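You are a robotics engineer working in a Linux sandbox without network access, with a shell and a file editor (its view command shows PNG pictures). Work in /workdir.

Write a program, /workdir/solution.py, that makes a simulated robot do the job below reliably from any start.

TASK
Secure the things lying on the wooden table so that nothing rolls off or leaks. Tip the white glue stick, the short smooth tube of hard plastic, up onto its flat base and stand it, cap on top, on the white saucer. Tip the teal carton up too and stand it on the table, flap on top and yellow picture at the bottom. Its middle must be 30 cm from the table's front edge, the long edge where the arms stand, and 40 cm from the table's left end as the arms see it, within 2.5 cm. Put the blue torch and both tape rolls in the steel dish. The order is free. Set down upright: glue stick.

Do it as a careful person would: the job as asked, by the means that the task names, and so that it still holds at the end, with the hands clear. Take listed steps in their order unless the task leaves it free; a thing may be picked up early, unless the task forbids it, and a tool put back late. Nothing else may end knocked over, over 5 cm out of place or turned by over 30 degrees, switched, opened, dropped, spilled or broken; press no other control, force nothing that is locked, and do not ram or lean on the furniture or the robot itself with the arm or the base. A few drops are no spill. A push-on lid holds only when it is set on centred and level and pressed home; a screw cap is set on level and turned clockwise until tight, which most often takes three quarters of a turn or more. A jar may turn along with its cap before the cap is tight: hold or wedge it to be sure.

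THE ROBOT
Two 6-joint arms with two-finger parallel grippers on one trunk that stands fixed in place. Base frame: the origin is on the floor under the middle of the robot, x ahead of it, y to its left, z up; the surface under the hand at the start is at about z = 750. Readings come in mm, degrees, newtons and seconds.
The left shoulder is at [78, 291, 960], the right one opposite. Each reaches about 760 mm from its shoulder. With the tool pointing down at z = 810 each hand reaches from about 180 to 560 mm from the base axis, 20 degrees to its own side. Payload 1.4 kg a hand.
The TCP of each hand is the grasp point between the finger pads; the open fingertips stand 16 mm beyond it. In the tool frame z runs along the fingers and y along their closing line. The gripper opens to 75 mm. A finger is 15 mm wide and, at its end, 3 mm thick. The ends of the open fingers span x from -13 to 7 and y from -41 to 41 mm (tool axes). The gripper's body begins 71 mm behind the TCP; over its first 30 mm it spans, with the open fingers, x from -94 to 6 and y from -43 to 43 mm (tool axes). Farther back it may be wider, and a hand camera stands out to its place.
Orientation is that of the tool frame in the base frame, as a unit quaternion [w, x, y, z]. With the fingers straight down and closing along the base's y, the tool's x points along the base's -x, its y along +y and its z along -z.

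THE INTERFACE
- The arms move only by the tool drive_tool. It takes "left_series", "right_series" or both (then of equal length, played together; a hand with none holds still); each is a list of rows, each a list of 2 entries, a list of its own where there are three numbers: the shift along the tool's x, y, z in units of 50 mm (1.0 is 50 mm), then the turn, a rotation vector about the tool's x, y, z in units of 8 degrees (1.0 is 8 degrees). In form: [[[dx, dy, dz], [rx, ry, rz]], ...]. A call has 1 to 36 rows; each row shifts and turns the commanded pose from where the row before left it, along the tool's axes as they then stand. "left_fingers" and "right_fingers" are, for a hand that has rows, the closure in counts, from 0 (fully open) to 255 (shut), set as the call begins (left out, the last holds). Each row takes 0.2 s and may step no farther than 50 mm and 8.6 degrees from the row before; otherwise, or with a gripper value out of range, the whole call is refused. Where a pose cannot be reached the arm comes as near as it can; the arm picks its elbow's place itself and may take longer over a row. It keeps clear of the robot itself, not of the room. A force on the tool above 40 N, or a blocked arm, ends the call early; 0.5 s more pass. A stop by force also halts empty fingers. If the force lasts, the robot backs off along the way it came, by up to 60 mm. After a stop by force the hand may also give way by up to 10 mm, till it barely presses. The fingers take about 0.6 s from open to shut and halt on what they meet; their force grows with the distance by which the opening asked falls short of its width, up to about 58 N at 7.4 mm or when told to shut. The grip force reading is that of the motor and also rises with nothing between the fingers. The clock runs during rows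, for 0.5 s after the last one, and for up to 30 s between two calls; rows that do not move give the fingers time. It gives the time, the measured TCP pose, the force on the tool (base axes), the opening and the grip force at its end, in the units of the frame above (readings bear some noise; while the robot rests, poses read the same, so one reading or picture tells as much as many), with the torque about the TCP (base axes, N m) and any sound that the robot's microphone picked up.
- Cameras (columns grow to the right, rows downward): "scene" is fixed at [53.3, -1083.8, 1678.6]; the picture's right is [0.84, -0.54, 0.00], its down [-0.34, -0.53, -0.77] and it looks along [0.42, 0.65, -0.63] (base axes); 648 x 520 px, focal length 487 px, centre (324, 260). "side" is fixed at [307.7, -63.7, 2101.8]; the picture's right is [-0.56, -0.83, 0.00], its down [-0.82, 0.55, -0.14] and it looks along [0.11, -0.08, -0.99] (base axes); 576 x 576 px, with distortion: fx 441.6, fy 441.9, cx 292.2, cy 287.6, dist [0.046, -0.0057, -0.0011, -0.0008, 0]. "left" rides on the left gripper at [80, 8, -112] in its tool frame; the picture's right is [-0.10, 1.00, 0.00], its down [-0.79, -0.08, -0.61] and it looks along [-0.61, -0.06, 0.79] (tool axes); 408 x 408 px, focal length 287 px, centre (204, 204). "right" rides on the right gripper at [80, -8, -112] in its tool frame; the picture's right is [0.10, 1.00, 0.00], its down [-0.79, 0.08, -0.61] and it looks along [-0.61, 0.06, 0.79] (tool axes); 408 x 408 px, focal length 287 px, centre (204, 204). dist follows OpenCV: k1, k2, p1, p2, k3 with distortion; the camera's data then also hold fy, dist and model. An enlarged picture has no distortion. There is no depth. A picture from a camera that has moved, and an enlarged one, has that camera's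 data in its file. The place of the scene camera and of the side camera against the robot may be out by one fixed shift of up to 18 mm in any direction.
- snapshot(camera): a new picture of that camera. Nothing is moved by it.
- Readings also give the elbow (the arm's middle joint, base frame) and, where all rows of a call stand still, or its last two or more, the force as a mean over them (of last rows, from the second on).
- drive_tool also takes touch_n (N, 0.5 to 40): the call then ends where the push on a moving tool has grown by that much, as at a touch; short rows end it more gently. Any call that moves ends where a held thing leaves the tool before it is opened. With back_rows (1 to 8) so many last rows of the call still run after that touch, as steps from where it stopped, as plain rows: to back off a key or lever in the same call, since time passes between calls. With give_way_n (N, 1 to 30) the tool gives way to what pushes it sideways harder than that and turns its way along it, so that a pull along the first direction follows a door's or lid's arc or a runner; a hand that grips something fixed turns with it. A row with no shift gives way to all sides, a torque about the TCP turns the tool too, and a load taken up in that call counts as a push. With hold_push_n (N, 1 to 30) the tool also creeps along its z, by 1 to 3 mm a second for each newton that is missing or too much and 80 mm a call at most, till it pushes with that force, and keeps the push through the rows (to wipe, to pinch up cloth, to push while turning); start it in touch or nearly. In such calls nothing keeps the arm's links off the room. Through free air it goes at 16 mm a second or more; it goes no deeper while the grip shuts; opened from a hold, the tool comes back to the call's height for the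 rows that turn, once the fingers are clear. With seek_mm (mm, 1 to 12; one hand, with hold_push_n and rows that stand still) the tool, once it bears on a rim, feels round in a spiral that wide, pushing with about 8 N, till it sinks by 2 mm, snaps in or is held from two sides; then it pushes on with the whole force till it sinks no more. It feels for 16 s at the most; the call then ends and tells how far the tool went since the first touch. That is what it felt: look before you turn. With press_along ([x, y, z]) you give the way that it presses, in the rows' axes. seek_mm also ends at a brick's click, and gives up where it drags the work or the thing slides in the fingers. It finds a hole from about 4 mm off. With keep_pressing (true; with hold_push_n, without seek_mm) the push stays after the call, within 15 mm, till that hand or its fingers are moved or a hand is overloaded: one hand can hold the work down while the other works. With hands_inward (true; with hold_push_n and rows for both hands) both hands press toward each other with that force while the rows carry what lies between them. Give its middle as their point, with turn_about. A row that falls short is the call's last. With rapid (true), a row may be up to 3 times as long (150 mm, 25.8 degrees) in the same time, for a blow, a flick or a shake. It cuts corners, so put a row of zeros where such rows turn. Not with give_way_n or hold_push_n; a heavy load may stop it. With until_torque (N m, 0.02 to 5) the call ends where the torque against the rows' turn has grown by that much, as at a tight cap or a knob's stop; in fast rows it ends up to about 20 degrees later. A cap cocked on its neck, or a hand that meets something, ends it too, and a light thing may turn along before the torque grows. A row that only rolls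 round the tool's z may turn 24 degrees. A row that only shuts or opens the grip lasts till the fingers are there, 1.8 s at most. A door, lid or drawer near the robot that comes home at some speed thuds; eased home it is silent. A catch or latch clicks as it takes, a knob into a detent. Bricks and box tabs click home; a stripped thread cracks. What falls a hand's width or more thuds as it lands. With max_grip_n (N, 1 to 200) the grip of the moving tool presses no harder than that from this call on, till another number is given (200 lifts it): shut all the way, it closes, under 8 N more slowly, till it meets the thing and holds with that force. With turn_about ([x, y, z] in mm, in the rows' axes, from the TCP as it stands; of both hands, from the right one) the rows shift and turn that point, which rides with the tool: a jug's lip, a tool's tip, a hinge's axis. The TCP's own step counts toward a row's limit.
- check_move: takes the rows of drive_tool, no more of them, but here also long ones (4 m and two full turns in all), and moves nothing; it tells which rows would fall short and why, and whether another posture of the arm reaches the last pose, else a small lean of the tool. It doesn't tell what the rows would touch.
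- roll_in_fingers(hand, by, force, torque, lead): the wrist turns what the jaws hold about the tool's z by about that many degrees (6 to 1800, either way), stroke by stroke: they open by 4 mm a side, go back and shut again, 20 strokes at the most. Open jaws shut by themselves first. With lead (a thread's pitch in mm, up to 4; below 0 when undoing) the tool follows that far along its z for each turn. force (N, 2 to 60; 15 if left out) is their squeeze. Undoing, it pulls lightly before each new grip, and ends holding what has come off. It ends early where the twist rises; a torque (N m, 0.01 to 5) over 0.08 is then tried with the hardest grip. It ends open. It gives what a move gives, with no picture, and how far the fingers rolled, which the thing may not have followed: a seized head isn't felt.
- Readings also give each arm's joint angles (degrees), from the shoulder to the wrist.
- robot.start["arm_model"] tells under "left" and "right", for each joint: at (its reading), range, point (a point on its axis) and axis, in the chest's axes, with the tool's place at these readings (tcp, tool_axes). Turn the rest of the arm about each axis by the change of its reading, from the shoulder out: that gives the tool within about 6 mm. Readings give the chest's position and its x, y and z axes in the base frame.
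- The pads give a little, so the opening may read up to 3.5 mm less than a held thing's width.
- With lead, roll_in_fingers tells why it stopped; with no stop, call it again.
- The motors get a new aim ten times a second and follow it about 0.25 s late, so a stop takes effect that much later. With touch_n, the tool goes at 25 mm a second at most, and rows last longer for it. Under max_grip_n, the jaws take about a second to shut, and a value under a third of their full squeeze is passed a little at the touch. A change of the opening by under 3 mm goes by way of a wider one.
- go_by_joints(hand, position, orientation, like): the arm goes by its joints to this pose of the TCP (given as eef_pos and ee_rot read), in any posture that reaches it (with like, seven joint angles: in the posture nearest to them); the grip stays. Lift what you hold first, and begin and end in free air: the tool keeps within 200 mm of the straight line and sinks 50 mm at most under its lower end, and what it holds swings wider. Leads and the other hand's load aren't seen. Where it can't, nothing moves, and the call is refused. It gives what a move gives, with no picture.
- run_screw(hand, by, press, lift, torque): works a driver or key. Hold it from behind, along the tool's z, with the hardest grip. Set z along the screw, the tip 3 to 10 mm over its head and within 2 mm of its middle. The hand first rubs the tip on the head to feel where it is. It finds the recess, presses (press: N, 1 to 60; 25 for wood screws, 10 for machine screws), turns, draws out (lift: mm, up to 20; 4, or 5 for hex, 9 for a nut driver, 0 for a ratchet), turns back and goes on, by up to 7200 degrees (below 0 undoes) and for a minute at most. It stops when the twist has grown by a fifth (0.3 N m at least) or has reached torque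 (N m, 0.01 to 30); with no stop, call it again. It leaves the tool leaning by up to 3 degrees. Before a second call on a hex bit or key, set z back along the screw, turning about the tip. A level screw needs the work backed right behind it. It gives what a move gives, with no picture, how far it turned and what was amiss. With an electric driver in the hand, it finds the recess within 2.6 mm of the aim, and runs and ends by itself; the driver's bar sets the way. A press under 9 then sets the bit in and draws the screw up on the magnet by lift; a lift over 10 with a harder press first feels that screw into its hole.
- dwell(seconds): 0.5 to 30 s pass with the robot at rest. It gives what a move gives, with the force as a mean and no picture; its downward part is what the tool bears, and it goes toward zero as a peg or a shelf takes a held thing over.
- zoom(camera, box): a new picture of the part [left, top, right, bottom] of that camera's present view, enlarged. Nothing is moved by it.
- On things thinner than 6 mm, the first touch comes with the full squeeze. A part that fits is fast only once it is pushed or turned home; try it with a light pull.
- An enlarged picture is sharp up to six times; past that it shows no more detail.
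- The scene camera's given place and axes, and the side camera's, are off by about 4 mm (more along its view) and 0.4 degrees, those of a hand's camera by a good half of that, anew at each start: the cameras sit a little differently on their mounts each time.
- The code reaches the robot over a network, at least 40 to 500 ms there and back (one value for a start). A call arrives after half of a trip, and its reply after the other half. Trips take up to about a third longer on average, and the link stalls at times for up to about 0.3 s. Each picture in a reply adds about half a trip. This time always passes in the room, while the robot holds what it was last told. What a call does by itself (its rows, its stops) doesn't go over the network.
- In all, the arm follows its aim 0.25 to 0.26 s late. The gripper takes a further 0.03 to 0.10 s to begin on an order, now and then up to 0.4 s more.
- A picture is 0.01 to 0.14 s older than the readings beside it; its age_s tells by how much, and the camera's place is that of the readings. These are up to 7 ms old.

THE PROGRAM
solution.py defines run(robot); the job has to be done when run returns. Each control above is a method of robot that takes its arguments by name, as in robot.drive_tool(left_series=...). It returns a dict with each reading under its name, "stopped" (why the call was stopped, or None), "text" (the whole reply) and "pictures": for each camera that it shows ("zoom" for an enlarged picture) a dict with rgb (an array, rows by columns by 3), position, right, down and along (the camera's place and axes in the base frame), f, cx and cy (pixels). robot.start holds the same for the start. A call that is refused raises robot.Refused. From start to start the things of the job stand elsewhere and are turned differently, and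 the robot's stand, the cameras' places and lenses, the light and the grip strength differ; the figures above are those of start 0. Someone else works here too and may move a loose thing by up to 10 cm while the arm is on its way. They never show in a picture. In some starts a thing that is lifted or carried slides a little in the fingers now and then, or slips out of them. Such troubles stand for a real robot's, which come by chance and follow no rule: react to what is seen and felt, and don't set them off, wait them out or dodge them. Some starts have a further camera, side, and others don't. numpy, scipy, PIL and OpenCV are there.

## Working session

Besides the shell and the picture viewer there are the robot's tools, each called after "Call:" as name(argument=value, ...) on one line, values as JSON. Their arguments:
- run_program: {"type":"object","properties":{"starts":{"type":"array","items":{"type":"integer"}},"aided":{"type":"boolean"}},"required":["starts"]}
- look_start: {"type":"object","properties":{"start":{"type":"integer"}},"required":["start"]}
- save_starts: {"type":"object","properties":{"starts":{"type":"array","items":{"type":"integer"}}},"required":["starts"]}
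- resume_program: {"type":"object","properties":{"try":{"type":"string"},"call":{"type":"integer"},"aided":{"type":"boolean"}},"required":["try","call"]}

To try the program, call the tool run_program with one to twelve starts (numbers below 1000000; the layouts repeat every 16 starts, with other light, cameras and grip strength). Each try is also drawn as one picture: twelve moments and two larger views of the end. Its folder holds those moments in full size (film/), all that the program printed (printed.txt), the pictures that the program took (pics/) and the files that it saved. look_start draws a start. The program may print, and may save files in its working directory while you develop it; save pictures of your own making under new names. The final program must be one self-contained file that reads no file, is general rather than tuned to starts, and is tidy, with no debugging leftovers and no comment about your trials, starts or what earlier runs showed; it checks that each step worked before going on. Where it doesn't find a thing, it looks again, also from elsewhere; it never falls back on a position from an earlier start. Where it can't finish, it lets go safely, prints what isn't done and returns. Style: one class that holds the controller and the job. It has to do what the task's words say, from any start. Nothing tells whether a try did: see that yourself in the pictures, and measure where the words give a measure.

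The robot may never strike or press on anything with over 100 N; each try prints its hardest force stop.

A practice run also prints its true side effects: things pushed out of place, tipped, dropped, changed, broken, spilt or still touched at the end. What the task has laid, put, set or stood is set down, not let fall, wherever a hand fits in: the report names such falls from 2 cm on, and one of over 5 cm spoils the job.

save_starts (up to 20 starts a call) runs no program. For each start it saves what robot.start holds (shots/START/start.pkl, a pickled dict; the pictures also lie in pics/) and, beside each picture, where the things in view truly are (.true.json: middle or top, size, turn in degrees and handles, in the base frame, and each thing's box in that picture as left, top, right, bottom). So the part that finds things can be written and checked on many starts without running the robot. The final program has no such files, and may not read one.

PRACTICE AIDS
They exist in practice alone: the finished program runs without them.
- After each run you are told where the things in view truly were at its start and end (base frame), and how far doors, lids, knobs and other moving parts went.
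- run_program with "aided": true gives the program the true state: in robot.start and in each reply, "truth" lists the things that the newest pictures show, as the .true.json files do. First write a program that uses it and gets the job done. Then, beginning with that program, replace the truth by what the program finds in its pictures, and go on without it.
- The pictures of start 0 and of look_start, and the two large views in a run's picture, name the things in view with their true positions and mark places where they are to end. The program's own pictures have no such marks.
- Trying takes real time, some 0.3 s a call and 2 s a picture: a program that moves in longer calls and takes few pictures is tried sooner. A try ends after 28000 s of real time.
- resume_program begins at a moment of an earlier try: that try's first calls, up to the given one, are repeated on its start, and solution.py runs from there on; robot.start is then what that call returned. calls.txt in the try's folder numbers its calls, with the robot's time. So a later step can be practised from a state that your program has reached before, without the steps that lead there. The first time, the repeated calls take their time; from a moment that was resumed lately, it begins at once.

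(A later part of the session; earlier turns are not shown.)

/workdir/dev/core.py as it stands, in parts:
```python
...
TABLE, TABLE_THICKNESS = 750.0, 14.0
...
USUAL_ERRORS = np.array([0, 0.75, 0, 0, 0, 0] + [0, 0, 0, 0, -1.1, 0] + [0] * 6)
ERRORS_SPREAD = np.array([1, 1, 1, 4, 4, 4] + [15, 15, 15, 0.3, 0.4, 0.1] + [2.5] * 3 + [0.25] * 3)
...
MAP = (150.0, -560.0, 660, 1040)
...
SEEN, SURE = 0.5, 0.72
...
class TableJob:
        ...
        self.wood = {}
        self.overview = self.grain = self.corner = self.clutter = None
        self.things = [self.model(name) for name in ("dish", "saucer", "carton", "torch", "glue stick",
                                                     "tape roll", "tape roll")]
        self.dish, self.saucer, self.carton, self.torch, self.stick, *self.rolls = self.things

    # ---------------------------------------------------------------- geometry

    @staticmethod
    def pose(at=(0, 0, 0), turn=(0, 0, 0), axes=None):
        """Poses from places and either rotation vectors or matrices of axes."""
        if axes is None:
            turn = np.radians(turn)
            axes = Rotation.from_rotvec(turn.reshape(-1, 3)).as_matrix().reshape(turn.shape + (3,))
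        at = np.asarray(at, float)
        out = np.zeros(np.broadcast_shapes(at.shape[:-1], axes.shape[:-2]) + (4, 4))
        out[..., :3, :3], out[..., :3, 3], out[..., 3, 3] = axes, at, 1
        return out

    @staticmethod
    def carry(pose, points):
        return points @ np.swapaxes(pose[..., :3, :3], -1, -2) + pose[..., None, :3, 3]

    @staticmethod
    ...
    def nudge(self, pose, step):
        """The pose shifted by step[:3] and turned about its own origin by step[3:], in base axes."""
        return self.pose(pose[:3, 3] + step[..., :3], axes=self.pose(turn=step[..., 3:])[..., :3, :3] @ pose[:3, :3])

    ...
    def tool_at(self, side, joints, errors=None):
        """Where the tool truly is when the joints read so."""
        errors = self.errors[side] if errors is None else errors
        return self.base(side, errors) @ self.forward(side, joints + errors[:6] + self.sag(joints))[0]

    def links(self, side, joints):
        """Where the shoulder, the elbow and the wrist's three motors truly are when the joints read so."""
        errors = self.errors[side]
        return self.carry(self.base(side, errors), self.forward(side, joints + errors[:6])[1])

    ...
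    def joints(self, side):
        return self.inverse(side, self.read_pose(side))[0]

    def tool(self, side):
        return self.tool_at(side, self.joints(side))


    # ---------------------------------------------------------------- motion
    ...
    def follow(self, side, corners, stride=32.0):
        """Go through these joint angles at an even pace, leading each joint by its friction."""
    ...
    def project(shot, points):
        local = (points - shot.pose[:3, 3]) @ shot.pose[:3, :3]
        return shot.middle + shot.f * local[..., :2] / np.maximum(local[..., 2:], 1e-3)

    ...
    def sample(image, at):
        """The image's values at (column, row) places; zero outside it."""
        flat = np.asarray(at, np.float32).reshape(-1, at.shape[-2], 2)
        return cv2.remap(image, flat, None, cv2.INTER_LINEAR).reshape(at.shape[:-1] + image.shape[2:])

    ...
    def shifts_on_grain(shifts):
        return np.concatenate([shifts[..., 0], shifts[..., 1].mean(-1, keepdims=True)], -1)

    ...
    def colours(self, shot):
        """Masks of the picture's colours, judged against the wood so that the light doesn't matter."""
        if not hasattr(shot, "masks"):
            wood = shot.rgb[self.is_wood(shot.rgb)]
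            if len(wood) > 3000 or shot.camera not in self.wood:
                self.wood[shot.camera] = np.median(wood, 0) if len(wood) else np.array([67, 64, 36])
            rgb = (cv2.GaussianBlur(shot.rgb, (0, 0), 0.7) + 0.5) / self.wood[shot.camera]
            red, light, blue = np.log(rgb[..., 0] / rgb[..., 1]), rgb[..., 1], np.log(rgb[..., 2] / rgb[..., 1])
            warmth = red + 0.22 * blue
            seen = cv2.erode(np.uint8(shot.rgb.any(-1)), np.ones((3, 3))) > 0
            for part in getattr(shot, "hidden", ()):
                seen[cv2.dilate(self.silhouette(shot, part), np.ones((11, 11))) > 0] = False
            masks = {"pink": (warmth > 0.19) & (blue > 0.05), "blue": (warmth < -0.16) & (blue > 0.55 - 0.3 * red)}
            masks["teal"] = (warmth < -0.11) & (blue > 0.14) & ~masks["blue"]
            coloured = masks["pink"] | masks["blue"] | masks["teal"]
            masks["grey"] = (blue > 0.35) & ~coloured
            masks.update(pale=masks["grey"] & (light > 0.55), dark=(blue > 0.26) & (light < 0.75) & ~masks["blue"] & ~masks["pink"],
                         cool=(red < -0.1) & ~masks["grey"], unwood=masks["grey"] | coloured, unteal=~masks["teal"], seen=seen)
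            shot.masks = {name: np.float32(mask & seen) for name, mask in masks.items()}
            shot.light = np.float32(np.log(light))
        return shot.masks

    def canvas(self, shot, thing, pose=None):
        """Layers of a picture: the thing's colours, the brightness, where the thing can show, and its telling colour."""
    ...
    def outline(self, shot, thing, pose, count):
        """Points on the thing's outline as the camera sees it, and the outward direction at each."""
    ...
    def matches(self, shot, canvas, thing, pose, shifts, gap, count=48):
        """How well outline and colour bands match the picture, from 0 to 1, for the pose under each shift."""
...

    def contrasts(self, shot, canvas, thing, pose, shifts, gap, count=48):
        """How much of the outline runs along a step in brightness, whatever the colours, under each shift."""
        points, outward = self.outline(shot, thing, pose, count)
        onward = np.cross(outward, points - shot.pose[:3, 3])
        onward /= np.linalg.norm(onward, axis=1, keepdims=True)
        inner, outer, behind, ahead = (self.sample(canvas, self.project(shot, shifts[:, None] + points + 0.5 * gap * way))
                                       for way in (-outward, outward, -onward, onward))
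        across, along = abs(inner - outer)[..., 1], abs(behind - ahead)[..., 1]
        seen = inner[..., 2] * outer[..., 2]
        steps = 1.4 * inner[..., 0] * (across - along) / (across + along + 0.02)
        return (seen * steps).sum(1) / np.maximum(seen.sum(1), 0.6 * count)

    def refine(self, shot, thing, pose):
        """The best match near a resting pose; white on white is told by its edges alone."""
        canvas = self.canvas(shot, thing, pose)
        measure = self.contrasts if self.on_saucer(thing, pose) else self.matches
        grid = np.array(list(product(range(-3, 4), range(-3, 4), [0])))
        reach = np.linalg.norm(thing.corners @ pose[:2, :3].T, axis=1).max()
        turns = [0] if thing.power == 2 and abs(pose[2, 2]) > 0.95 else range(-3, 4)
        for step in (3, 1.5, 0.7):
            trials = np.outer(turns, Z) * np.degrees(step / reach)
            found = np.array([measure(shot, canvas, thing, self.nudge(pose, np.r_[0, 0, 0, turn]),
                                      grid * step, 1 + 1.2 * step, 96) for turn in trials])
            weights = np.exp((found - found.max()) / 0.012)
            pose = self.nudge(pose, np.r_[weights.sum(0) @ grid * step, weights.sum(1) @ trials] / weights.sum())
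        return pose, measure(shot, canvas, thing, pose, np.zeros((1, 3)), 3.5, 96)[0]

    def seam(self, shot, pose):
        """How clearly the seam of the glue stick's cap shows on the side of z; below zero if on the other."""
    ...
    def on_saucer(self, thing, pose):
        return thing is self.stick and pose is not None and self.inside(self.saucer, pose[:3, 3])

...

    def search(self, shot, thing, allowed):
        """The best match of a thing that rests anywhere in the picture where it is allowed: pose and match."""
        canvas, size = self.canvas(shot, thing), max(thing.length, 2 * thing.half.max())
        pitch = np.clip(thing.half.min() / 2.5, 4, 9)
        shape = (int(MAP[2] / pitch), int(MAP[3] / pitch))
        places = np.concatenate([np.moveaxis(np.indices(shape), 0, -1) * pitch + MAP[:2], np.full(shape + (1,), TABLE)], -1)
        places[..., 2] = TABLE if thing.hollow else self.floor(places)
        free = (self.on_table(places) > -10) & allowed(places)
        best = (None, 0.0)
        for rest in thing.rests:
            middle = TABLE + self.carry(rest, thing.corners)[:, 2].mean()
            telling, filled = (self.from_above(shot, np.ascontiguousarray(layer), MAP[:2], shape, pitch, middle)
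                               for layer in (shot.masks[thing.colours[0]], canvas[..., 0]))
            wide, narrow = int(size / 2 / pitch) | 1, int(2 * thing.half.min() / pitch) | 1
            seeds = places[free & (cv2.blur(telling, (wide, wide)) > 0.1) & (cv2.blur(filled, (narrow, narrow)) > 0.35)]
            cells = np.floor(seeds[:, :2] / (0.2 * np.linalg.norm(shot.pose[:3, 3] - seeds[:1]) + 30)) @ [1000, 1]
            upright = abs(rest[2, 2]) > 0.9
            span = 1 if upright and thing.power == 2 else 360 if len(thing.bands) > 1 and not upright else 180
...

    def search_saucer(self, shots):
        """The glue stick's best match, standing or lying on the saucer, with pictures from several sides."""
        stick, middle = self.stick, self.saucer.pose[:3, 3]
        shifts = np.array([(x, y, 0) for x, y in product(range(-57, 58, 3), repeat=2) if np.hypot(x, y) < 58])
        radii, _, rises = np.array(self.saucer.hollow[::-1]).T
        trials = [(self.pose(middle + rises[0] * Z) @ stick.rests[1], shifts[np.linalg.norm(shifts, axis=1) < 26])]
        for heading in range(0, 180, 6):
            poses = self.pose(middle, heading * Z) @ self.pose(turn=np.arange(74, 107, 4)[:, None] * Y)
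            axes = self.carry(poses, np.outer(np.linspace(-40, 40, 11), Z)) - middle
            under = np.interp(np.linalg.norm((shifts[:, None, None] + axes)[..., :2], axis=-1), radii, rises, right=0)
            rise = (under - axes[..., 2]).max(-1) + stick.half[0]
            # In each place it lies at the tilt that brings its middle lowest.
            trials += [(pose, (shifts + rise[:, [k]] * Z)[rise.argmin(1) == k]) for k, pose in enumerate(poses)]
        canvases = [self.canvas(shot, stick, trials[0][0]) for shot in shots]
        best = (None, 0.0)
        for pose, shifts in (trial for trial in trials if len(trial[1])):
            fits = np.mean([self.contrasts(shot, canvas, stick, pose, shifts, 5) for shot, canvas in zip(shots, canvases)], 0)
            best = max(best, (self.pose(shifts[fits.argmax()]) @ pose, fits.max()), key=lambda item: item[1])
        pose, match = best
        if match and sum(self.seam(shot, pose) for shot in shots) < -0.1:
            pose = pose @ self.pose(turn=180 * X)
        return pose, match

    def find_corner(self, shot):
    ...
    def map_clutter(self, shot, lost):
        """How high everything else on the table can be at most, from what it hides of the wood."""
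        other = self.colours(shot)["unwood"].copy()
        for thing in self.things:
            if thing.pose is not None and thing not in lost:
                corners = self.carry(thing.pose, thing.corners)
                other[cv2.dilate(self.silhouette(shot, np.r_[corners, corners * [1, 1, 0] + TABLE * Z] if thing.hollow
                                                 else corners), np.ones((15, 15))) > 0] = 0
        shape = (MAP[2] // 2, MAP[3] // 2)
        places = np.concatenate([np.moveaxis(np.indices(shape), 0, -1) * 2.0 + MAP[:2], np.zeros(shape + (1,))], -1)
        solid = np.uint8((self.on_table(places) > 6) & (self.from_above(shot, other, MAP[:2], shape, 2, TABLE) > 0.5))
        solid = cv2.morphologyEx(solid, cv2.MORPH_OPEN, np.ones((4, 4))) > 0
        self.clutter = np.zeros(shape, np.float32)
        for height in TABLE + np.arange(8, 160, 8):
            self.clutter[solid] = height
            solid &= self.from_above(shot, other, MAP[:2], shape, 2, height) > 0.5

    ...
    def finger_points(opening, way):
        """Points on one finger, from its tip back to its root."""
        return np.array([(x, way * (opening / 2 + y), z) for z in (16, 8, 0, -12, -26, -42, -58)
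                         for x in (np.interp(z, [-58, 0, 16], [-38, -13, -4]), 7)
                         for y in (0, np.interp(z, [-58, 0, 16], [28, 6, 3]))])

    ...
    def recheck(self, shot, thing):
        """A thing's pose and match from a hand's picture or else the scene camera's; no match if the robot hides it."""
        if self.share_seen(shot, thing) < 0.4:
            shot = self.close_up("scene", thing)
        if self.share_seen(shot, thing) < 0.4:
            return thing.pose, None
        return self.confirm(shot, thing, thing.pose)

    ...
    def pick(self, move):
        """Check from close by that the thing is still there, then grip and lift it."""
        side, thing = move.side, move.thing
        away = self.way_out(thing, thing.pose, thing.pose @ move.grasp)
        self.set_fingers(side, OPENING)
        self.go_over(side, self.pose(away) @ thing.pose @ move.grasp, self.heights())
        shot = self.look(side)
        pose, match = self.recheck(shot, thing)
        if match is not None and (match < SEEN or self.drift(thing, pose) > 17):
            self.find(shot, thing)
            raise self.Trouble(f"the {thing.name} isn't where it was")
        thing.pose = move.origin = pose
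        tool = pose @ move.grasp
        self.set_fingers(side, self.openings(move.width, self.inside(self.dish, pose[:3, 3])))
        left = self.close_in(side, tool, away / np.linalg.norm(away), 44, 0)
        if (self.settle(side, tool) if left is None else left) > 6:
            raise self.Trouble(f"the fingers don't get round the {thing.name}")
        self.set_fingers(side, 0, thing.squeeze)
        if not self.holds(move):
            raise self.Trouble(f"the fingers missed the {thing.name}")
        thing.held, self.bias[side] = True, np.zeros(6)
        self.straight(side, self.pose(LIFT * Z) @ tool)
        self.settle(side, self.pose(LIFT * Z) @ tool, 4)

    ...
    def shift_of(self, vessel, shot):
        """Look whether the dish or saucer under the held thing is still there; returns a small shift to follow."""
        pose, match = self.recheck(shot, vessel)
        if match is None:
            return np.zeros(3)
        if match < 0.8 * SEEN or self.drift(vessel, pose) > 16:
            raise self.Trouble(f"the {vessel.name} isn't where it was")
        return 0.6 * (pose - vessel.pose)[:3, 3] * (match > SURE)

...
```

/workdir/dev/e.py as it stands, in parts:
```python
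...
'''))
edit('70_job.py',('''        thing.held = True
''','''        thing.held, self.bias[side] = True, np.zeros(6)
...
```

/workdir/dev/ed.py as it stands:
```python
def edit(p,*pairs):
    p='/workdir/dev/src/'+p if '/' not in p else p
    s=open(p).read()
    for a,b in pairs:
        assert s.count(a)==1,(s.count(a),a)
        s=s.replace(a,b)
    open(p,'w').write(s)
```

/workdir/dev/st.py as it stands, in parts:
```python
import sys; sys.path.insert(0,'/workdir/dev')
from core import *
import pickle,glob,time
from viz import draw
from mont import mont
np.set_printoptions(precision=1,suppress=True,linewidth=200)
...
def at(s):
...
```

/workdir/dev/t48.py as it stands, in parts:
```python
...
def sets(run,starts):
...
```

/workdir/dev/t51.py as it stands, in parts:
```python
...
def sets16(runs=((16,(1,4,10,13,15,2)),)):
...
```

View /workdir/pics/t.png

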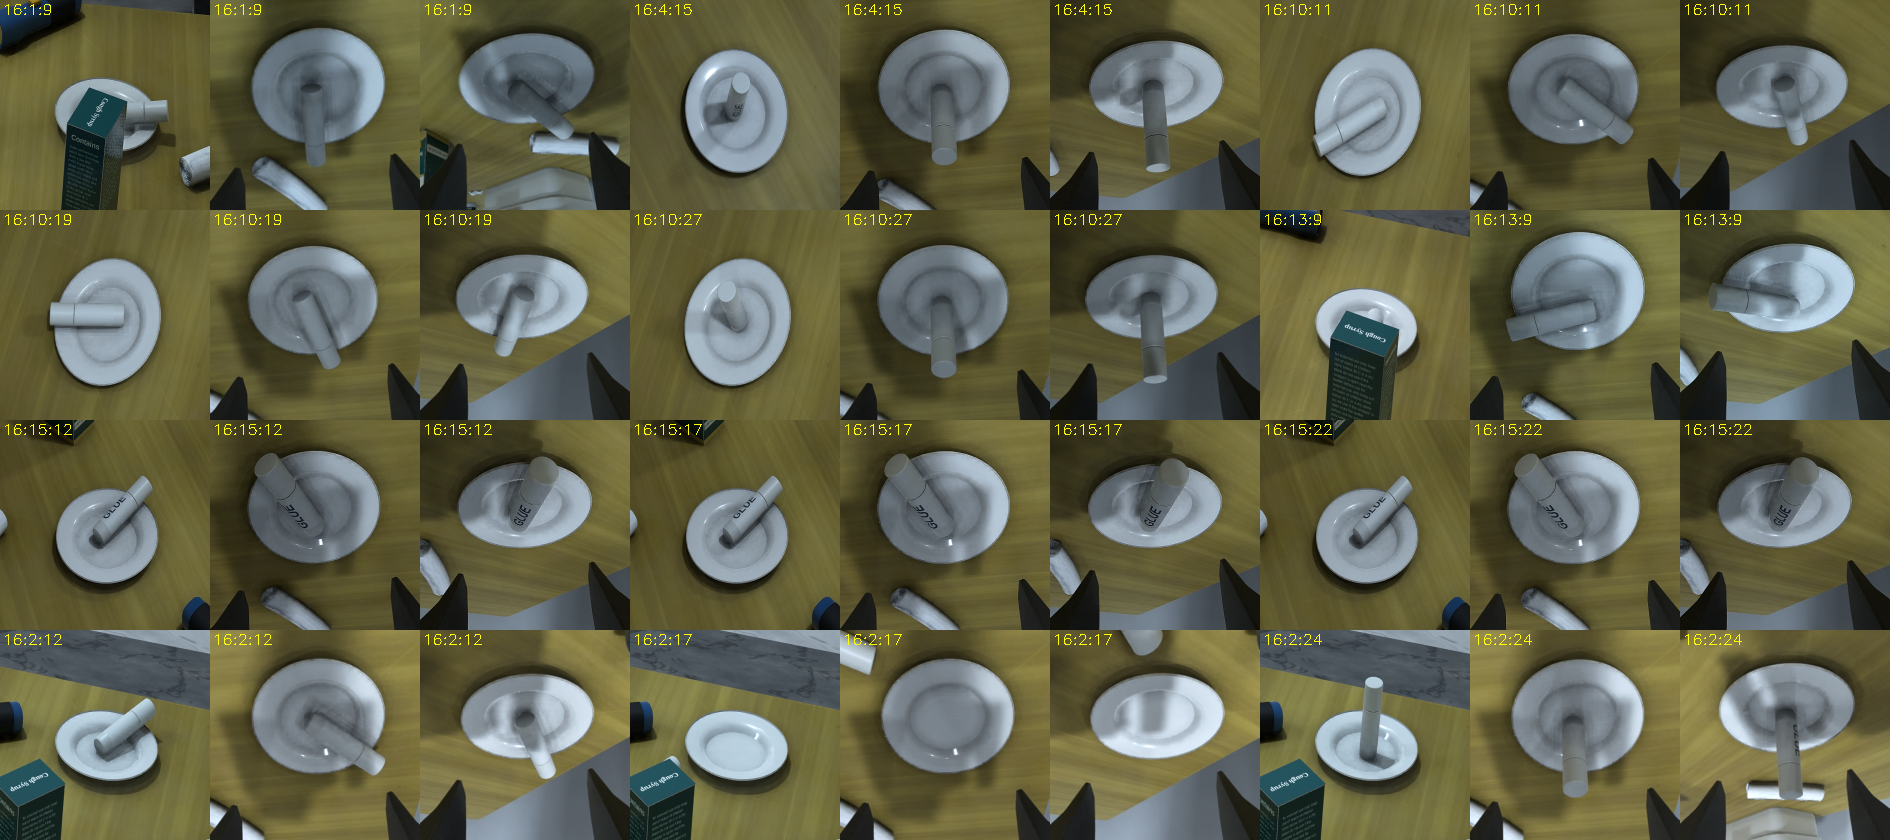

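```bash
cd /workdir/dev; cat > t52.py <<'EOF'
from t51 import *
import t48
np.set_printoptions(precision=2)
D=[(f'15:{s}',n,V) for s,n,V,T in t48.sets(15,(3,4,6,7,8,9))]+sets16()
def parts(self, shot, canvas, thing, pose, shifts, gap, count=48):
    points, outward = self.outline(shot, thing, pose, count)
    onward = np.cross(outward, points - shot.pose[:3, 3])
    onward /= np.linalg.norm(onward, axis=1, keepdims=True)
    inner, outer, behind, ahead = (self.sample(canvas, self.project(shot, shifts[:, None] + points + 0.5 * gap * way))
                                   for way in (-outward, outward, -onward, onward))
    across, along = abs(inner - outer)[..., 1], abs(behind - ahead)[..., 1]
    seen = inner[..., 2] * outer[..., 2]
    steps = 1.4 * inner[..., 0] * (across - along) / (across + along + 0.02)
    return (seen * steps).sum(1), seen.sum(1)
def trials(self):
    stick, middle = self.stick, self.saucer.pose[:3, 3]
    shifts = np.array([(x, y, 0) for x, y in product(range(-57, 58, 3), repeat=2) if np.hypot(x, y) < 58])
    radii, _, rises = np.array(self.saucer.hollow[::-1]).T
    trials = [(self.pose(middle + rises[0] * Z) @ stick.rests[1], shifts[np.linalg.norm(shifts, axis=1) < 26])]
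    for heading in range(0, 180, 6):
        poses = self.pose(middle, heading * Z) @ self.pose(turn=np.arange(74, 107, 4)[:, None] * Y)
        axes = self.carry(poses, np.outer(np.linspace(-40, 40, 11), Z)) - middle
        under = np.interp(np.linalg.norm((shifts[:, None, None] + axes)[..., :2], axis=-1), radii, rises, right=0)
        rise = (under - axes[..., 2]).max(-1) + stick.half[0]
        trials += [(pose, (shifts + rise[:, [k]] * Z)[rise.argmin(1) == k]) for k, pose in enumerate(poses)]
    return [t for t in trials if len(t[1])]
if __name__=='__main__':
  for s,n,V in D:
    j,_=at(V[0]); shots=[at(v)[1] for v in V]; j.stick.pose=None
    T=trials(j); C=[j.canvas(sh,j.stick,T[0][0]) for sh in shots]
    res=[]
    for pose,shifts in T:
        P=np.array([parts(j,sh,c,j.stick,pose,shifts,5) for sh,c in zip(shots,C)])
        f=P[:,0].sum(0)/np.maximum(P[:,1].sum(0),1.6*48); k=f.argmax()
        res.append((f[k],j.pose(shifts[k])@pose,P[:,0,k]/np.maximum(P[:,1,k],1),P[:,1,k]))
    up=res[0]; ly=max(res[1:],key=lambda r:r[0]); b=max(up,ly,key=lambda r:r[0])
    print(s,n,V[0]['tag'][:7],f'up {up[0]:.2f} ly {ly[0]:.2f}',b[2],b[3].round(),(b[1][:3,3]-j.saucer.pose[:3,3]).round(), np.array([j.seam(sh,b[1]) for sh in shots]))
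EOF
python3 t52.py
```

```text
15:3 2 empty a up 0.10 ly 0.31 [0.37 0.36 0.19] [48. 48. 48.] [-6. 27. 24.] [0. 0. 0.]
15:3 6 lying a up 0.17 ly 0.73 [0.8  0.49 0.9 ] [48. 48. 48.] [ 12. -33.  23.] [-0.22 -0.07 -1.03]
15:4 2 empty a up 0.14 ly 0.27 [0.25 0.18 0.39] [48. 48. 48.] [-18. -45.  28.] [0. 0. 0.]
15:4 14 lying a up 0.10 ly 0.67 [0.69 0.68 0.64] [48. 48. 48.] [ 6. 30. 23.] [0.1  0.   0.38]
15:4 20 lying a up 0.23 ly 0.60 [0.64 0.26 0.89] [43. 48. 48.] [-18. -36.  23.] [-0.05  0.   -0.46]
15:4 32 standin up 0.14 ly 0.29 [0.39 0.36 0.11] [48. 48. 48.] [ 0. 27. 26.] [0. 0. 0.]
15:6 2 empty a up 0.10 ly 0.29 [0.45 0.19 0.23] [48. 48. 48.] [ 27. -12.  26.] [0. 0. 0.]
15:6 7 lying a up 0.20 ly 0.75 [0.82 0.77 0.66] [48. 48. 48.] [12. 27. 23.] [0.17 0.03 0.06]
15:7 2 empty a up -0.05 ly 0.35 [0.48 0.41 0.14] [48. 48. 48.] [-15.  27.  23.] [0. 0. 0.]
15:7 12 lying a up 0.06 ly 0.62 [0.53 0.61 0.71] [48. 48. 48.] [18. -3. 22.] [ 0.14 -0.    0.14]
15:7 23 lying a up -0.04 ly 0.35 [0.39 0.42 0.23] [48. 48. 48.] [-18.  27.  24.] [0. 0. 0.]
15:7 28 standin up 0.71 ly 0.27 [0.75 0.58 0.81] [48. 48. 48.] [ 9. -3. 46.] [0.55 0.15 0.  ]
15:8 2 empty a up -0.02 ly 0.39 [0.46 0.39 0.31] [48. 48. 48.] [27.  3. 25.] [0. 0. 0.]
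15:8 10 lying a up -0.07 ly 0.72 [0.84 0.69 0.63] [48. 48. 48.] [ -6. -27.  23.] [-0.27  0.    0.  ]
15:8 15 lying a up 0.18 ly 0.79 [0.92 0.7  0.74] [48. 48. 48.] [ 6. 24. 23.] [0.12 0.03 0.  ]
15:9 2 empty a up 0.02 ly 0.35 [0.45 0.37 0.23] [48. 48. 48.] [ 0. 24. 25.] [0. 0. 0.]
15:9 7 lying a up 0.06 ly 0.66 [0.79 0.72 0.46] [48. 48. 48.] [  9. -30.  23.] [-0.01 -0.39  0.  ]
15:9 13 lying a up 0.20 ly 0.78 [0.69 0.83 0.81] [42. 48. 48.] [-9. 36. 23.] [0.48 0.25 0.32]
15:9 25 standin up 0.05 ly 0.38 [0.48 0.39 0.28] [48. 48. 48.] [ 0. 24. 25.] [0. 0. 0.]
16:1 9 saucer up 0.15 ly 0.47 [0.41 0.52 0.45] [32. 48. 48.] [27. -3. 23.] [0.29 0.09 0.04]
16:4 15 saucer up 0.63 ly 0.31 [0.48 0.68 0.73] [48. 48. 48.] [ 0. -3. 46.] [0.06 0.4  1.23]
16:10 11 saucer up 0.08 ly 0.71 [0.84 0.75 0.53] [48. 48. 48.] [12. 15. 22.] [0.66 0.06 0.06]
16:10 19 saucer up 0.21 ly 0.80 [0.87 0.81 0.71] [48. 48. 48.] [24.  0. 22.] [0.32 0.23 0.1 ]
16:10 27 saucer up 0.57 ly 0.33 [0.39 0.64 0.68] [48. 48. 48.] [ 0. -3. 46.] [0.   0.13 0.1 ]
16:13 9 saucer up 0.00 ly 0.53 [-0.    0.71  0.49] [12. 48. 48.] [ 12. -27.  23.] [ 0.   -0.43 -0.25]
16:15 12 saucer up 0.06 ly 0.64 [0.72 0.66 0.54] [48. 48. 48.] [-27. -18.  23.] [-0.45 -0.62 -0.23]
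16:15 17 saucer up 0.09 ly 0.64 [0.72 0.65 0.55] [48. 48. 48.] [-27. -18.  23.] [-0.45 -0.67 -0.26]
16:15 22 saucer up 0.10 ly 0.67 [0.7  0.71 0.6 ] [48. 48. 48.] [-27. -18.  23.] [-0.44 -0.81 -0.35]
16:2 12 saucer up 0.13 ly 0.74 [0.82 0.56 0.83] [48. 48. 48.] [15. 24. 23.] [0.35 0.21 0.1 ]
16:2 17 saucer up 0.09 ly 0.34 [0.33 0.26 0.42] [48. 48. 48.] [15. 18. 25.] [0. 0. 0.]
16:2 24 saucer up 0.59 ly 0.26 [0.81 0.57 0.39] [48. 48. 48.] [ 3. -3. 46.] [0.47 0.15 0.15]
```

```bash
cd /workdir/dev; cat ed.py; cat > e1.py <<'EOF'
from ed import edit
edit('50_things.py',
('''    def contrasts(self, shot, canvas, thing, pose, shifts, gap, count=48):
        """How much of the outline runs along a step in brightness, whatever the colours, under each shift."""
        points, outward = self.outline(shot, thing, pose, count)
        onward = np.cross(outward, points - shot.pose[:3, 3])
        onward /= np.linalg.norm(onward, axis=1, keepdims=True)
        inner, outer, behind, ahead = (self.sample(canvas, self.project(shot, shifts[:, None] + points + 0.5 * gap * way))
                                       for way in (-outward, outward, -onward, onward))
        across, along = abs(inner - outer)[..., 1], abs(behind - ahead)[..., 1]
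        seen = inner[..., 2] * outer[..., 2]
        steps = 1.4 * inner[..., 0] * (across - along) / (across + along + 0.02)
        return (seen * steps).sum(1) / np.maximum(seen.sum(1), 0.6 * count)

    def refine(self, shot, thing, pose):
        """The best match near a resting pose; white on white is told by its edges alone."""
        canvas = self.canvas(shot, thing, pose)
        measure = self.contrasts if self.on_saucer(thing, pose) else self.matches
''','''    def refine(self, shot, thing, pose):
        """The best match near a resting pose."""
        canvas = self.canvas(shot, thing, pose)
'''),
('''            found = np.array([measure(shot, canvas, thing, self.nudge(pose, np.r_[0, 0, 0, turn]),
                                      grid * step, 1 + 1.2 * step, 96) for turn in trials])
''','''            found = np.array([self.matches(shot, canvas, thing, self.nudge(pose, np.r_[0, 0, 0, turn]),
                                           grid * step, 1 + 1.2 * step, 96) for turn in trials])
'''),
('return pose, measure(shot,','return pose, self.matches(shot,'),
('''    def search_saucer(self, shots):
''','''    def contrasts(self, views, pose, shifts, count=48):
        """How much of the glue stick's outline runs along steps in brightness in the views, under each shift."""
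        steps = shown = 0
        for shot, canvas in views:
            points, outward = self.outline(shot, self.stick, pose, count)
            onward = np.cross(outward, points - shot.pose[:3, 3])
            onward /= np.linalg.norm(onward, axis=1, keepdims=True)
            inner, outer, behind, ahead = (self.sample(canvas, self.project(shot, shifts[:, None] + points + 2.5 * way))
                                           for way in (-outward, outward, -onward, onward))
            across, along = abs(inner - outer)[..., 1], abs(behind - ahead)[..., 1]
            seen = inner[..., 2] * outer[..., 2]
            steps = steps + (seen * inner[..., 0] * (across - along) / (across + along + 0.02)).sum(1)
            shown = shown + seen.sum(1)
        return 2 * steps / np.maximum(shown, 1.6 * count)

    def search_saucer(self, shots):
'''),
('''"""The glue stick's best match, standing or lying on the saucer, with pictures from several sides."""''',
 '''"""The glue stick's best match, standing or lying on the saucer; white on white is told by its edges."""'''),
('''        canvases = [self.canvas(shot, stick, trials[0][0]) for shot in shots]
''','''        views = [(shot, self.canvas(shot, stick, trials[0][0])) for shot in shots]
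'''),
('''            fits = np.mean([self.contrasts(shot, canvas, stick, pose, shifts, 5) for shot, canvas in zip(shots, canvases)], 0)
''','''            fits = self.contrasts(views, pose, shifts)
'''),
('''        best = (None, 0.0)
        for pose, shifts in (trial''','''        best = (trials[0][0], 0.0)
        for pose, shifts in (trial'''),
('''        if match and sum(self.seam(shot, pose) for shot in shots) < -0.1:
            pose = pose @ self.pose(turn=180 * X)
        return pose, match
''','''        seam, lying = sum(self.seam(shot, pose) for shot in shots), pose[2, 2] < 0.9
        if seam < (0 if lying else -0.1):
            pose = pose @ self.pose(turn=180 * X)
        # The saucer's own ring looks much like a lying tube, but has no seam.
        return pose, match * (min(0.6 + abs(seam) / 0.1, 1) if lying else 1)
'''),
)
edit('70_job.py',
('''        pose, match = self.recheck(shot, thing)
        if match is not None and (match < SEEN''','''        if self.on_saucer(thing, thing.pose):
            pose, match = self.pose(self.shift_of(self.saucer, shot)) @ thing.pose, None
        else:
            pose, match = self.recheck(shot, thing)
        if match is not None and (match < SEEN'''),
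('''"""Look whether the dish or saucer under the held thing is still there; returns a small shift to follow."""''',
 '''"""Look whether the dish or saucer under the hand is still there; returns a small shift to follow."""'''))
EOF
python3 e1.py; cat src/*.py > core.py; cat > t53.py <<'EOF'
from t52 import *
for s,n,V in D:
    j,_=at(V[0]); shots=[at(v)[1] for v in V]; j.stick.pose=None
    p,m=j.search_saucer(shots); print(s,n,V[0]['tag'][:7],f'{m:.2f}',(p[:3,3]-j.saucer.pose[:3,3]).round(),p[:3,2])
EOF
python3 t53.py
```

```text
def edit(p,*pairs):
    p='/workdir/dev/src/'+p if '/' not in p else p
    s=open(p).read()
    for a,b in pairs:
        assert s.count(a)==1,(s.count(a),a)
        s=s.replace(a,b)
    open(p,'w').write(s)
15:3 2 empty a 0.27 [-6. 27. 24.] [-0.99  0.1   0.07]
15:3 6 lying a 1.04 [ 12. -33.  23.] [ 0.2  -0.96  0.21]
15:4 2 empty a 0.24 [-18. -45.  28.] [-0.99  0.1   0.  ]
15:4 14 lying a 0.95 [ 6. 30. 23.] [0.4  0.9  0.14]
15:4 20 lying a 0.85 [-18. -36.  23.] [-0.73 -0.65  0.21]
15:4 32 standin 0.25 [ 0. 27. 26.] [-0.98  0.21  0.07]
15:6 2 empty a 0.25 [ 27. -12.  26.] [0.31 0.95 0.  ]
15:6 7 lying a 1.07 [12. 27. 23.] [0.4  0.9  0.14]
15:7 2 empty a 0.30 [-15.  27.  23.] [ 0.99  0.   -0.14]
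15:7 12 lying a 0.88 [18. -3. 22.] [0.99 0.   0.14]
15:7 23 lying a 0.30 [-18.  27.  24.] [ 0.98  0.1  -0.14]
15:7 28 standin 1.02 [ 9. -3. 46.] [0. 0. 1.]
15:8 2 empty a 0.33 [27.  3. 25.] [-0.1   0.99  0.  ]
15:8 10 lying a 1.03 [ -6. -27.  23.] [-0.2  -0.96  0.21]
15:8 15 lying a 1.12 [ 6. 24. 23.] [0.31 0.94 0.14]
15:9 2 empty a 0.30 [ 0. 24. 25.] [-0.98  0.21  0.07]
15:9 7 lying a 0.94 [  9. -30.  23.] [ 0.1  -0.97  0.21]
15:9 13 lying a 1.11 [-9. 36. 23.] [-0.2   0.96  0.21]
15:9 25 standin 0.33 [ 0. 24. 25.] [-0.98  0.21  0.07]
16:1 9 saucer 0.67 [27. -3. 23.] [0.99 0.   0.14]
16:4 15 saucer 0.90 [ 0. -3. 46.] [0. 0. 1.]
16:10 11 saucer 1.01 [12. 15. 22.] [0.66 0.74 0.14]
16:10 19 saucer 1.14 [24.  0. 22.] [0.94 0.31 0.14]
16:10 27 saucer 0.81 [ 0. -3. 46.] [0. 0. 1.]
16:13 9 saucer 0.76 [ 12. -27.  23.] [-0.   -0.98  0.21]
16:15 12 saucer 0.92 [-27. -18.  23.] [-0.93 -0.3   0.21]
16:15 17 saucer 0.91 [-27. -18.  23.] [-0.93 -0.3   0.21]
16:15 22 saucer 0.96 [-27. -18.  23.] [-0.93 -0.3   0.21]
16:2 12 saucer 1.06 [15. 24. 23.] [0.57 0.79 0.21]
16:2 17 saucer 0.29 [15. 18. 25.] [-0.87  0.5   0.  ]
16:2 24 saucer 0.85 [ 3. -3. 46.] [0. 0. 1.]
```

```bash
cd /workdir/dev; python3 - <<'EOF'
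import t48,numpy as np
for s,n,V,T in t48.sets(15,(4,7,9)):
    if (s,n) in ((4,32),(7,23),(9,25)): print(s,n,{k:(v.get('centre'),v.get('top'),v.get('tilt')) for k,v in T.items()})
EOF
awk 'length>120{print FILENAME":"FNR": "length": "$0}' src/*.py; python3 -m pyflakes core.py 2>&1 | head
```

```text
4 32 {'glue stick': ([385.0, 203.0, 760.0], None, 90), 'saucer': (None, [533.0, 203.0, 755.0], None)}
7 23 {'glue stick': ([425.0, 205.0, 760.0], None, 90), 'saucer': (None, [630.0, 123.0, 755.0], None)}
9 25 {'glue stick': ([519.0, 268.0, 760.0], None, 90), 'saucer': (None, [578.0, 172.0, 755.0], None)}
src/00_head.py:59: 121:     "glue stick": dict(rings=[(-40.8, 10, 10), (40.8, 10, 10)], colours=("pale", "grey"), bands=[(-38, 38, "pale", 0.8)],
src/00_head.py:70: 133:     "tape roll": dict(rings=[(-12.5, 16.5, 16.5), (-10, 17.7, 17.7), (10, 17.7, 17.7), (12.5, 16.5, 16.5)], colours=("pink", "pale"),
src/10_geo.py:64: 125:         """The tool's pose at these joint angles, and the middles of the shoulder, the elbow and the wrist's three motors."""
src/40_calib.py:150: 122:                 parts += [(errors - USUAL_ERRORS) / ERRORS_SPREAD, (self.shifts_on_grain(shifts)[:, None] @ gain).ravel()]
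src/50_things.py:50: 132:             masks.update(pale=masks["grey"] & (light > 0.55), dark=(blue > 0.26) & (light < 0.75) & ~masks["blue"] & ~masks["pink"],
src/50_things.py:51: 127:                          cool=(red < -0.1) & ~masks["grey"], unwood=masks["grey"] | coloured, unteal=~masks["teal"], seen=seen)
src/50_things.py:57: 121:         """Layers of a picture: the thing's colours, the brightness, where the thing can show, and its telling colour."""
src/50_things.py:166: 124:         places = np.concatenate([np.moveaxis(np.indices(shape), 0, -1) * pitch + MAP[:2], np.full(shape + (1,), TABLE)], -1)
src/60_plan.py:17: 123:         return np.vstack([self.finger_points(opening, -1), self.finger_points(opening, 1), *slides, *body, *neck, *camera])
src/60_plan.py:32: 122:                 slabs = [(self.carry(thing.pose, np.c_[self.ring(thing.power) * ring[:2], np.zeros(32)]), TABLE + ring[2])
src/70_job.py:16: 127:                 shot.hidden += [np.r_[start + ball, end + ball] for start, end in zip(np.r_[links[:1] - 90 * Z, links], links)]
python3.13: No module named pyflakes
```

```bash
cd /workdir/dev; cat > e2.py <<'EOF'
from ed import edit
edit('00_head.py',
('''    "glue stick": dict(rings=[(-40.8, 10, 10), (40.8, 10, 10)], colours=("pale", "grey"), bands=[(-38, 38, "pale", 0.8)],
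                       rests=[(0, 90, 10), (0, 0, 40.8)], repeat=15, grips=(6, -2), lowest=2, squeeze=20,
                       least=0.77),
''','''    "glue stick": dict(rings=[(-40.8, 10, 10), (40.8, 10, 10)], colours=("pale", "grey"),
                       bands=[(-38, 38, "pale", 0.8)],
                       rests=[(0, 90, 10), (0, 0, 40.8)], repeat=15, grips=(6, -2), lowest=2, squeeze=20, least=0.77),
'''),
('''(12.5, 16.5, 16.5)], colours=("pink", "pale"),
''','''(12.5, 16.5, 16.5)],
                      colours=("pink", "pale"),
'''))
edit('10_geo.py',
('''"""The tool's pose at these joint angles, and the middles of the shoulder, the elbow and the wrist's three motors."""''',
 '''"""The tool's pose at these joint angles, and the middles of the shoulder, the elbow and the wrist's motors."""'''),
('''"""Where the shoulder, the elbow and the wrist's three motors truly are''','''"""Where the shoulder, the elbow and the wrist's motors truly are'''),
('''        return self.tool_at(side, self.joints(side))

''','''        return self.tool_at(side, self.joints(side))
'''))
edit('40_calib.py',
('''                parts += [(errors - USUAL_ERRORS) / ERRORS_SPREAD, (self.shifts_on_grain(shifts)[:, None] @ gain).ravel()]
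''','''                parts.append((errors - USUAL_ERRORS) / ERRORS_SPREAD)
                parts.append((self.shifts_on_grain(shifts)[:, None] @ gain).ravel())
'''))
edit('50_things.py',
('''            masks = {"pink": (warmth > 0.19) & (blue > 0.05), "blue": (warmth < -0.16) & (blue > 0.55 - 0.3 * red)}
            masks["teal"] = (warmth < -0.11) & (blue > 0.14) & ~masks["blue"]
            coloured = masks["pink"] | masks["blue"] | masks["teal"]
            masks["grey"] = (blue > 0.35) & ~coloured
            masks.update(pale=masks["grey"] & (light > 0.55), dark=(blue > 0.26) & (light < 0.75) & ~masks["blue"] & ~masks["pink"],
                         cool=(red < -0.1) & ~masks["grey"], unwood=masks["grey"] | coloured, unteal=~masks["teal"], seen=seen)
''','''            pink, blue = (warmth > 0.19) & (bluish > 0.05), (warmth < -0.16) & (bluish > 0.55 - 0.3 * reddish)
            teal = (warmth < -0.11) & (bluish > 0.14) & ~blue
            grey = (bluish > 0.35) & ~(pink | blue | teal)
            masks = dict(pink=pink, blue=blue, teal=teal, grey=grey, pale=grey & (light > 0.55),
                         dark=(bluish > 0.26) & (light < 0.75) & ~(pink | blue), cool=(reddish < -0.1) & ~grey,
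                         unwood=grey | pink | blue | teal, unteal=~teal, seen=seen)
'''),
('''            red, light, blue = np.log(rgb[..., 0] / rgb[..., 1]), rgb[..., 1], np.log(rgb[..., 2] / rgb[..., 1])
            warmth = red + 0.22 * blue
''','''            light = rgb[..., 1]
            reddish, bluish = np.log(rgb[..., 0] / light), np.log(rgb[..., 2] / light)
            warmth = reddish + 0.22 * bluish
'''),
('''"""Layers of a picture: the thing's colours, the brightness, where the thing can show, and its telling colour."""''',
 '''"""Layers of a picture: the thing's colours, the brightness, where it can show, and its telling colour."""'''),
('''        shape = (int(MAP[2] / pitch), int(MAP[3] / pitch))
        places = np.concatenate([np.moveaxis(np.indices(shape), 0, -1) * pitch + MAP[:2], np.full(shape + (1,), TABLE)], -1)
        places[..., 2]''','''        places = self.map_places(pitch)
        shape = places.shape[:2]
        places[..., 2]'''),
('''        shape = (MAP[2] // 2, MAP[3] // 2)
        places = np.concatenate([np.moveaxis(np.indices(shape), 0, -1) * 2.0 + MAP[:2], np.zeros(shape + (1,))], -1)
''','''        places = self.map_places(2)
        shape = places.shape[:2]
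'''),
('''    def search(self, shot, thing, allowed):
''','''    @staticmethod
    def map_places(pitch):
        """A grid of points on the mapped part of the table."""
        rows, columns = np.indices((int(MAP[2] / pitch), int(MAP[3] / pitch)))
        return np.stack([MAP[0] + pitch * rows, MAP[1] + pitch * columns, np.full(rows.shape, TABLE)], -1)

    def search(self, shot, thing, allowed):
'''))
edit('60_plan.py',
('''        return np.vstack([self.finger_points(opening, -1), self.finger_points(opening, 1), *slides, *body, *neck, *camera])
''','''        return np.vstack([*(self.finger_points(opening, way) for way in (-1, 1)), *slides, *body, *neck, *camera])
'''),
('''                slabs = [(self.carry(thing.pose, np.c_[self.ring(thing.power) * ring[:2], np.zeros(32)]), TABLE + ring[2])
                         for ring in rings]
''','''                section = np.c_[self.ring(thing.power), np.zeros(32)]
                slabs = [(self.carry(thing.pose, section * ring), TABLE + ring[2]) for ring in rings]
'''))
edit('70_job.py',
('''                shot.hidden += [np.r_[start + ball, end + ball] for start, end in zip(np.r_[links[:1] - 90 * Z, links], links)]
''','''                starts = np.r_[links[:1] - 90 * Z, links]
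                shot.hidden += [np.r_[start + ball, end + ball] for start, end in zip(starts, links)]
'''))
EOF
python3 e2.py; ./build.sh; awk 'length>120{print FILENAME":"FNR": "length": "$0}' src/*.py; python3 t53.py | head -5; sed -n '/def tool(self/,+6p' core.py
```

```text
15:3 2 empty a 0.27 [-6. 27. 24.] [-0.99  0.1   0.07]
15:3 6 lying a 1.04 [ 12. -33.  23.] [ 0.2  -0.96  0.21]
15:4 2 empty a 0.24 [-18. -45.  28.] [-0.99  0.1   0.  ]
15:4 14 lying a 0.95 [ 6. 30. 23.] [0.4  0.9  0.14]
15:4 20 lying a 0.85 [-18. -36.  23.] [-0.73 -0.65  0.21]
    def tool(self, side):
        return self.tool_at(side, self.joints(side))

    # ---------------------------------------------------------------- motion

    def send(self, side, poses, **options):
        """Command one row for each of these poses."""
```

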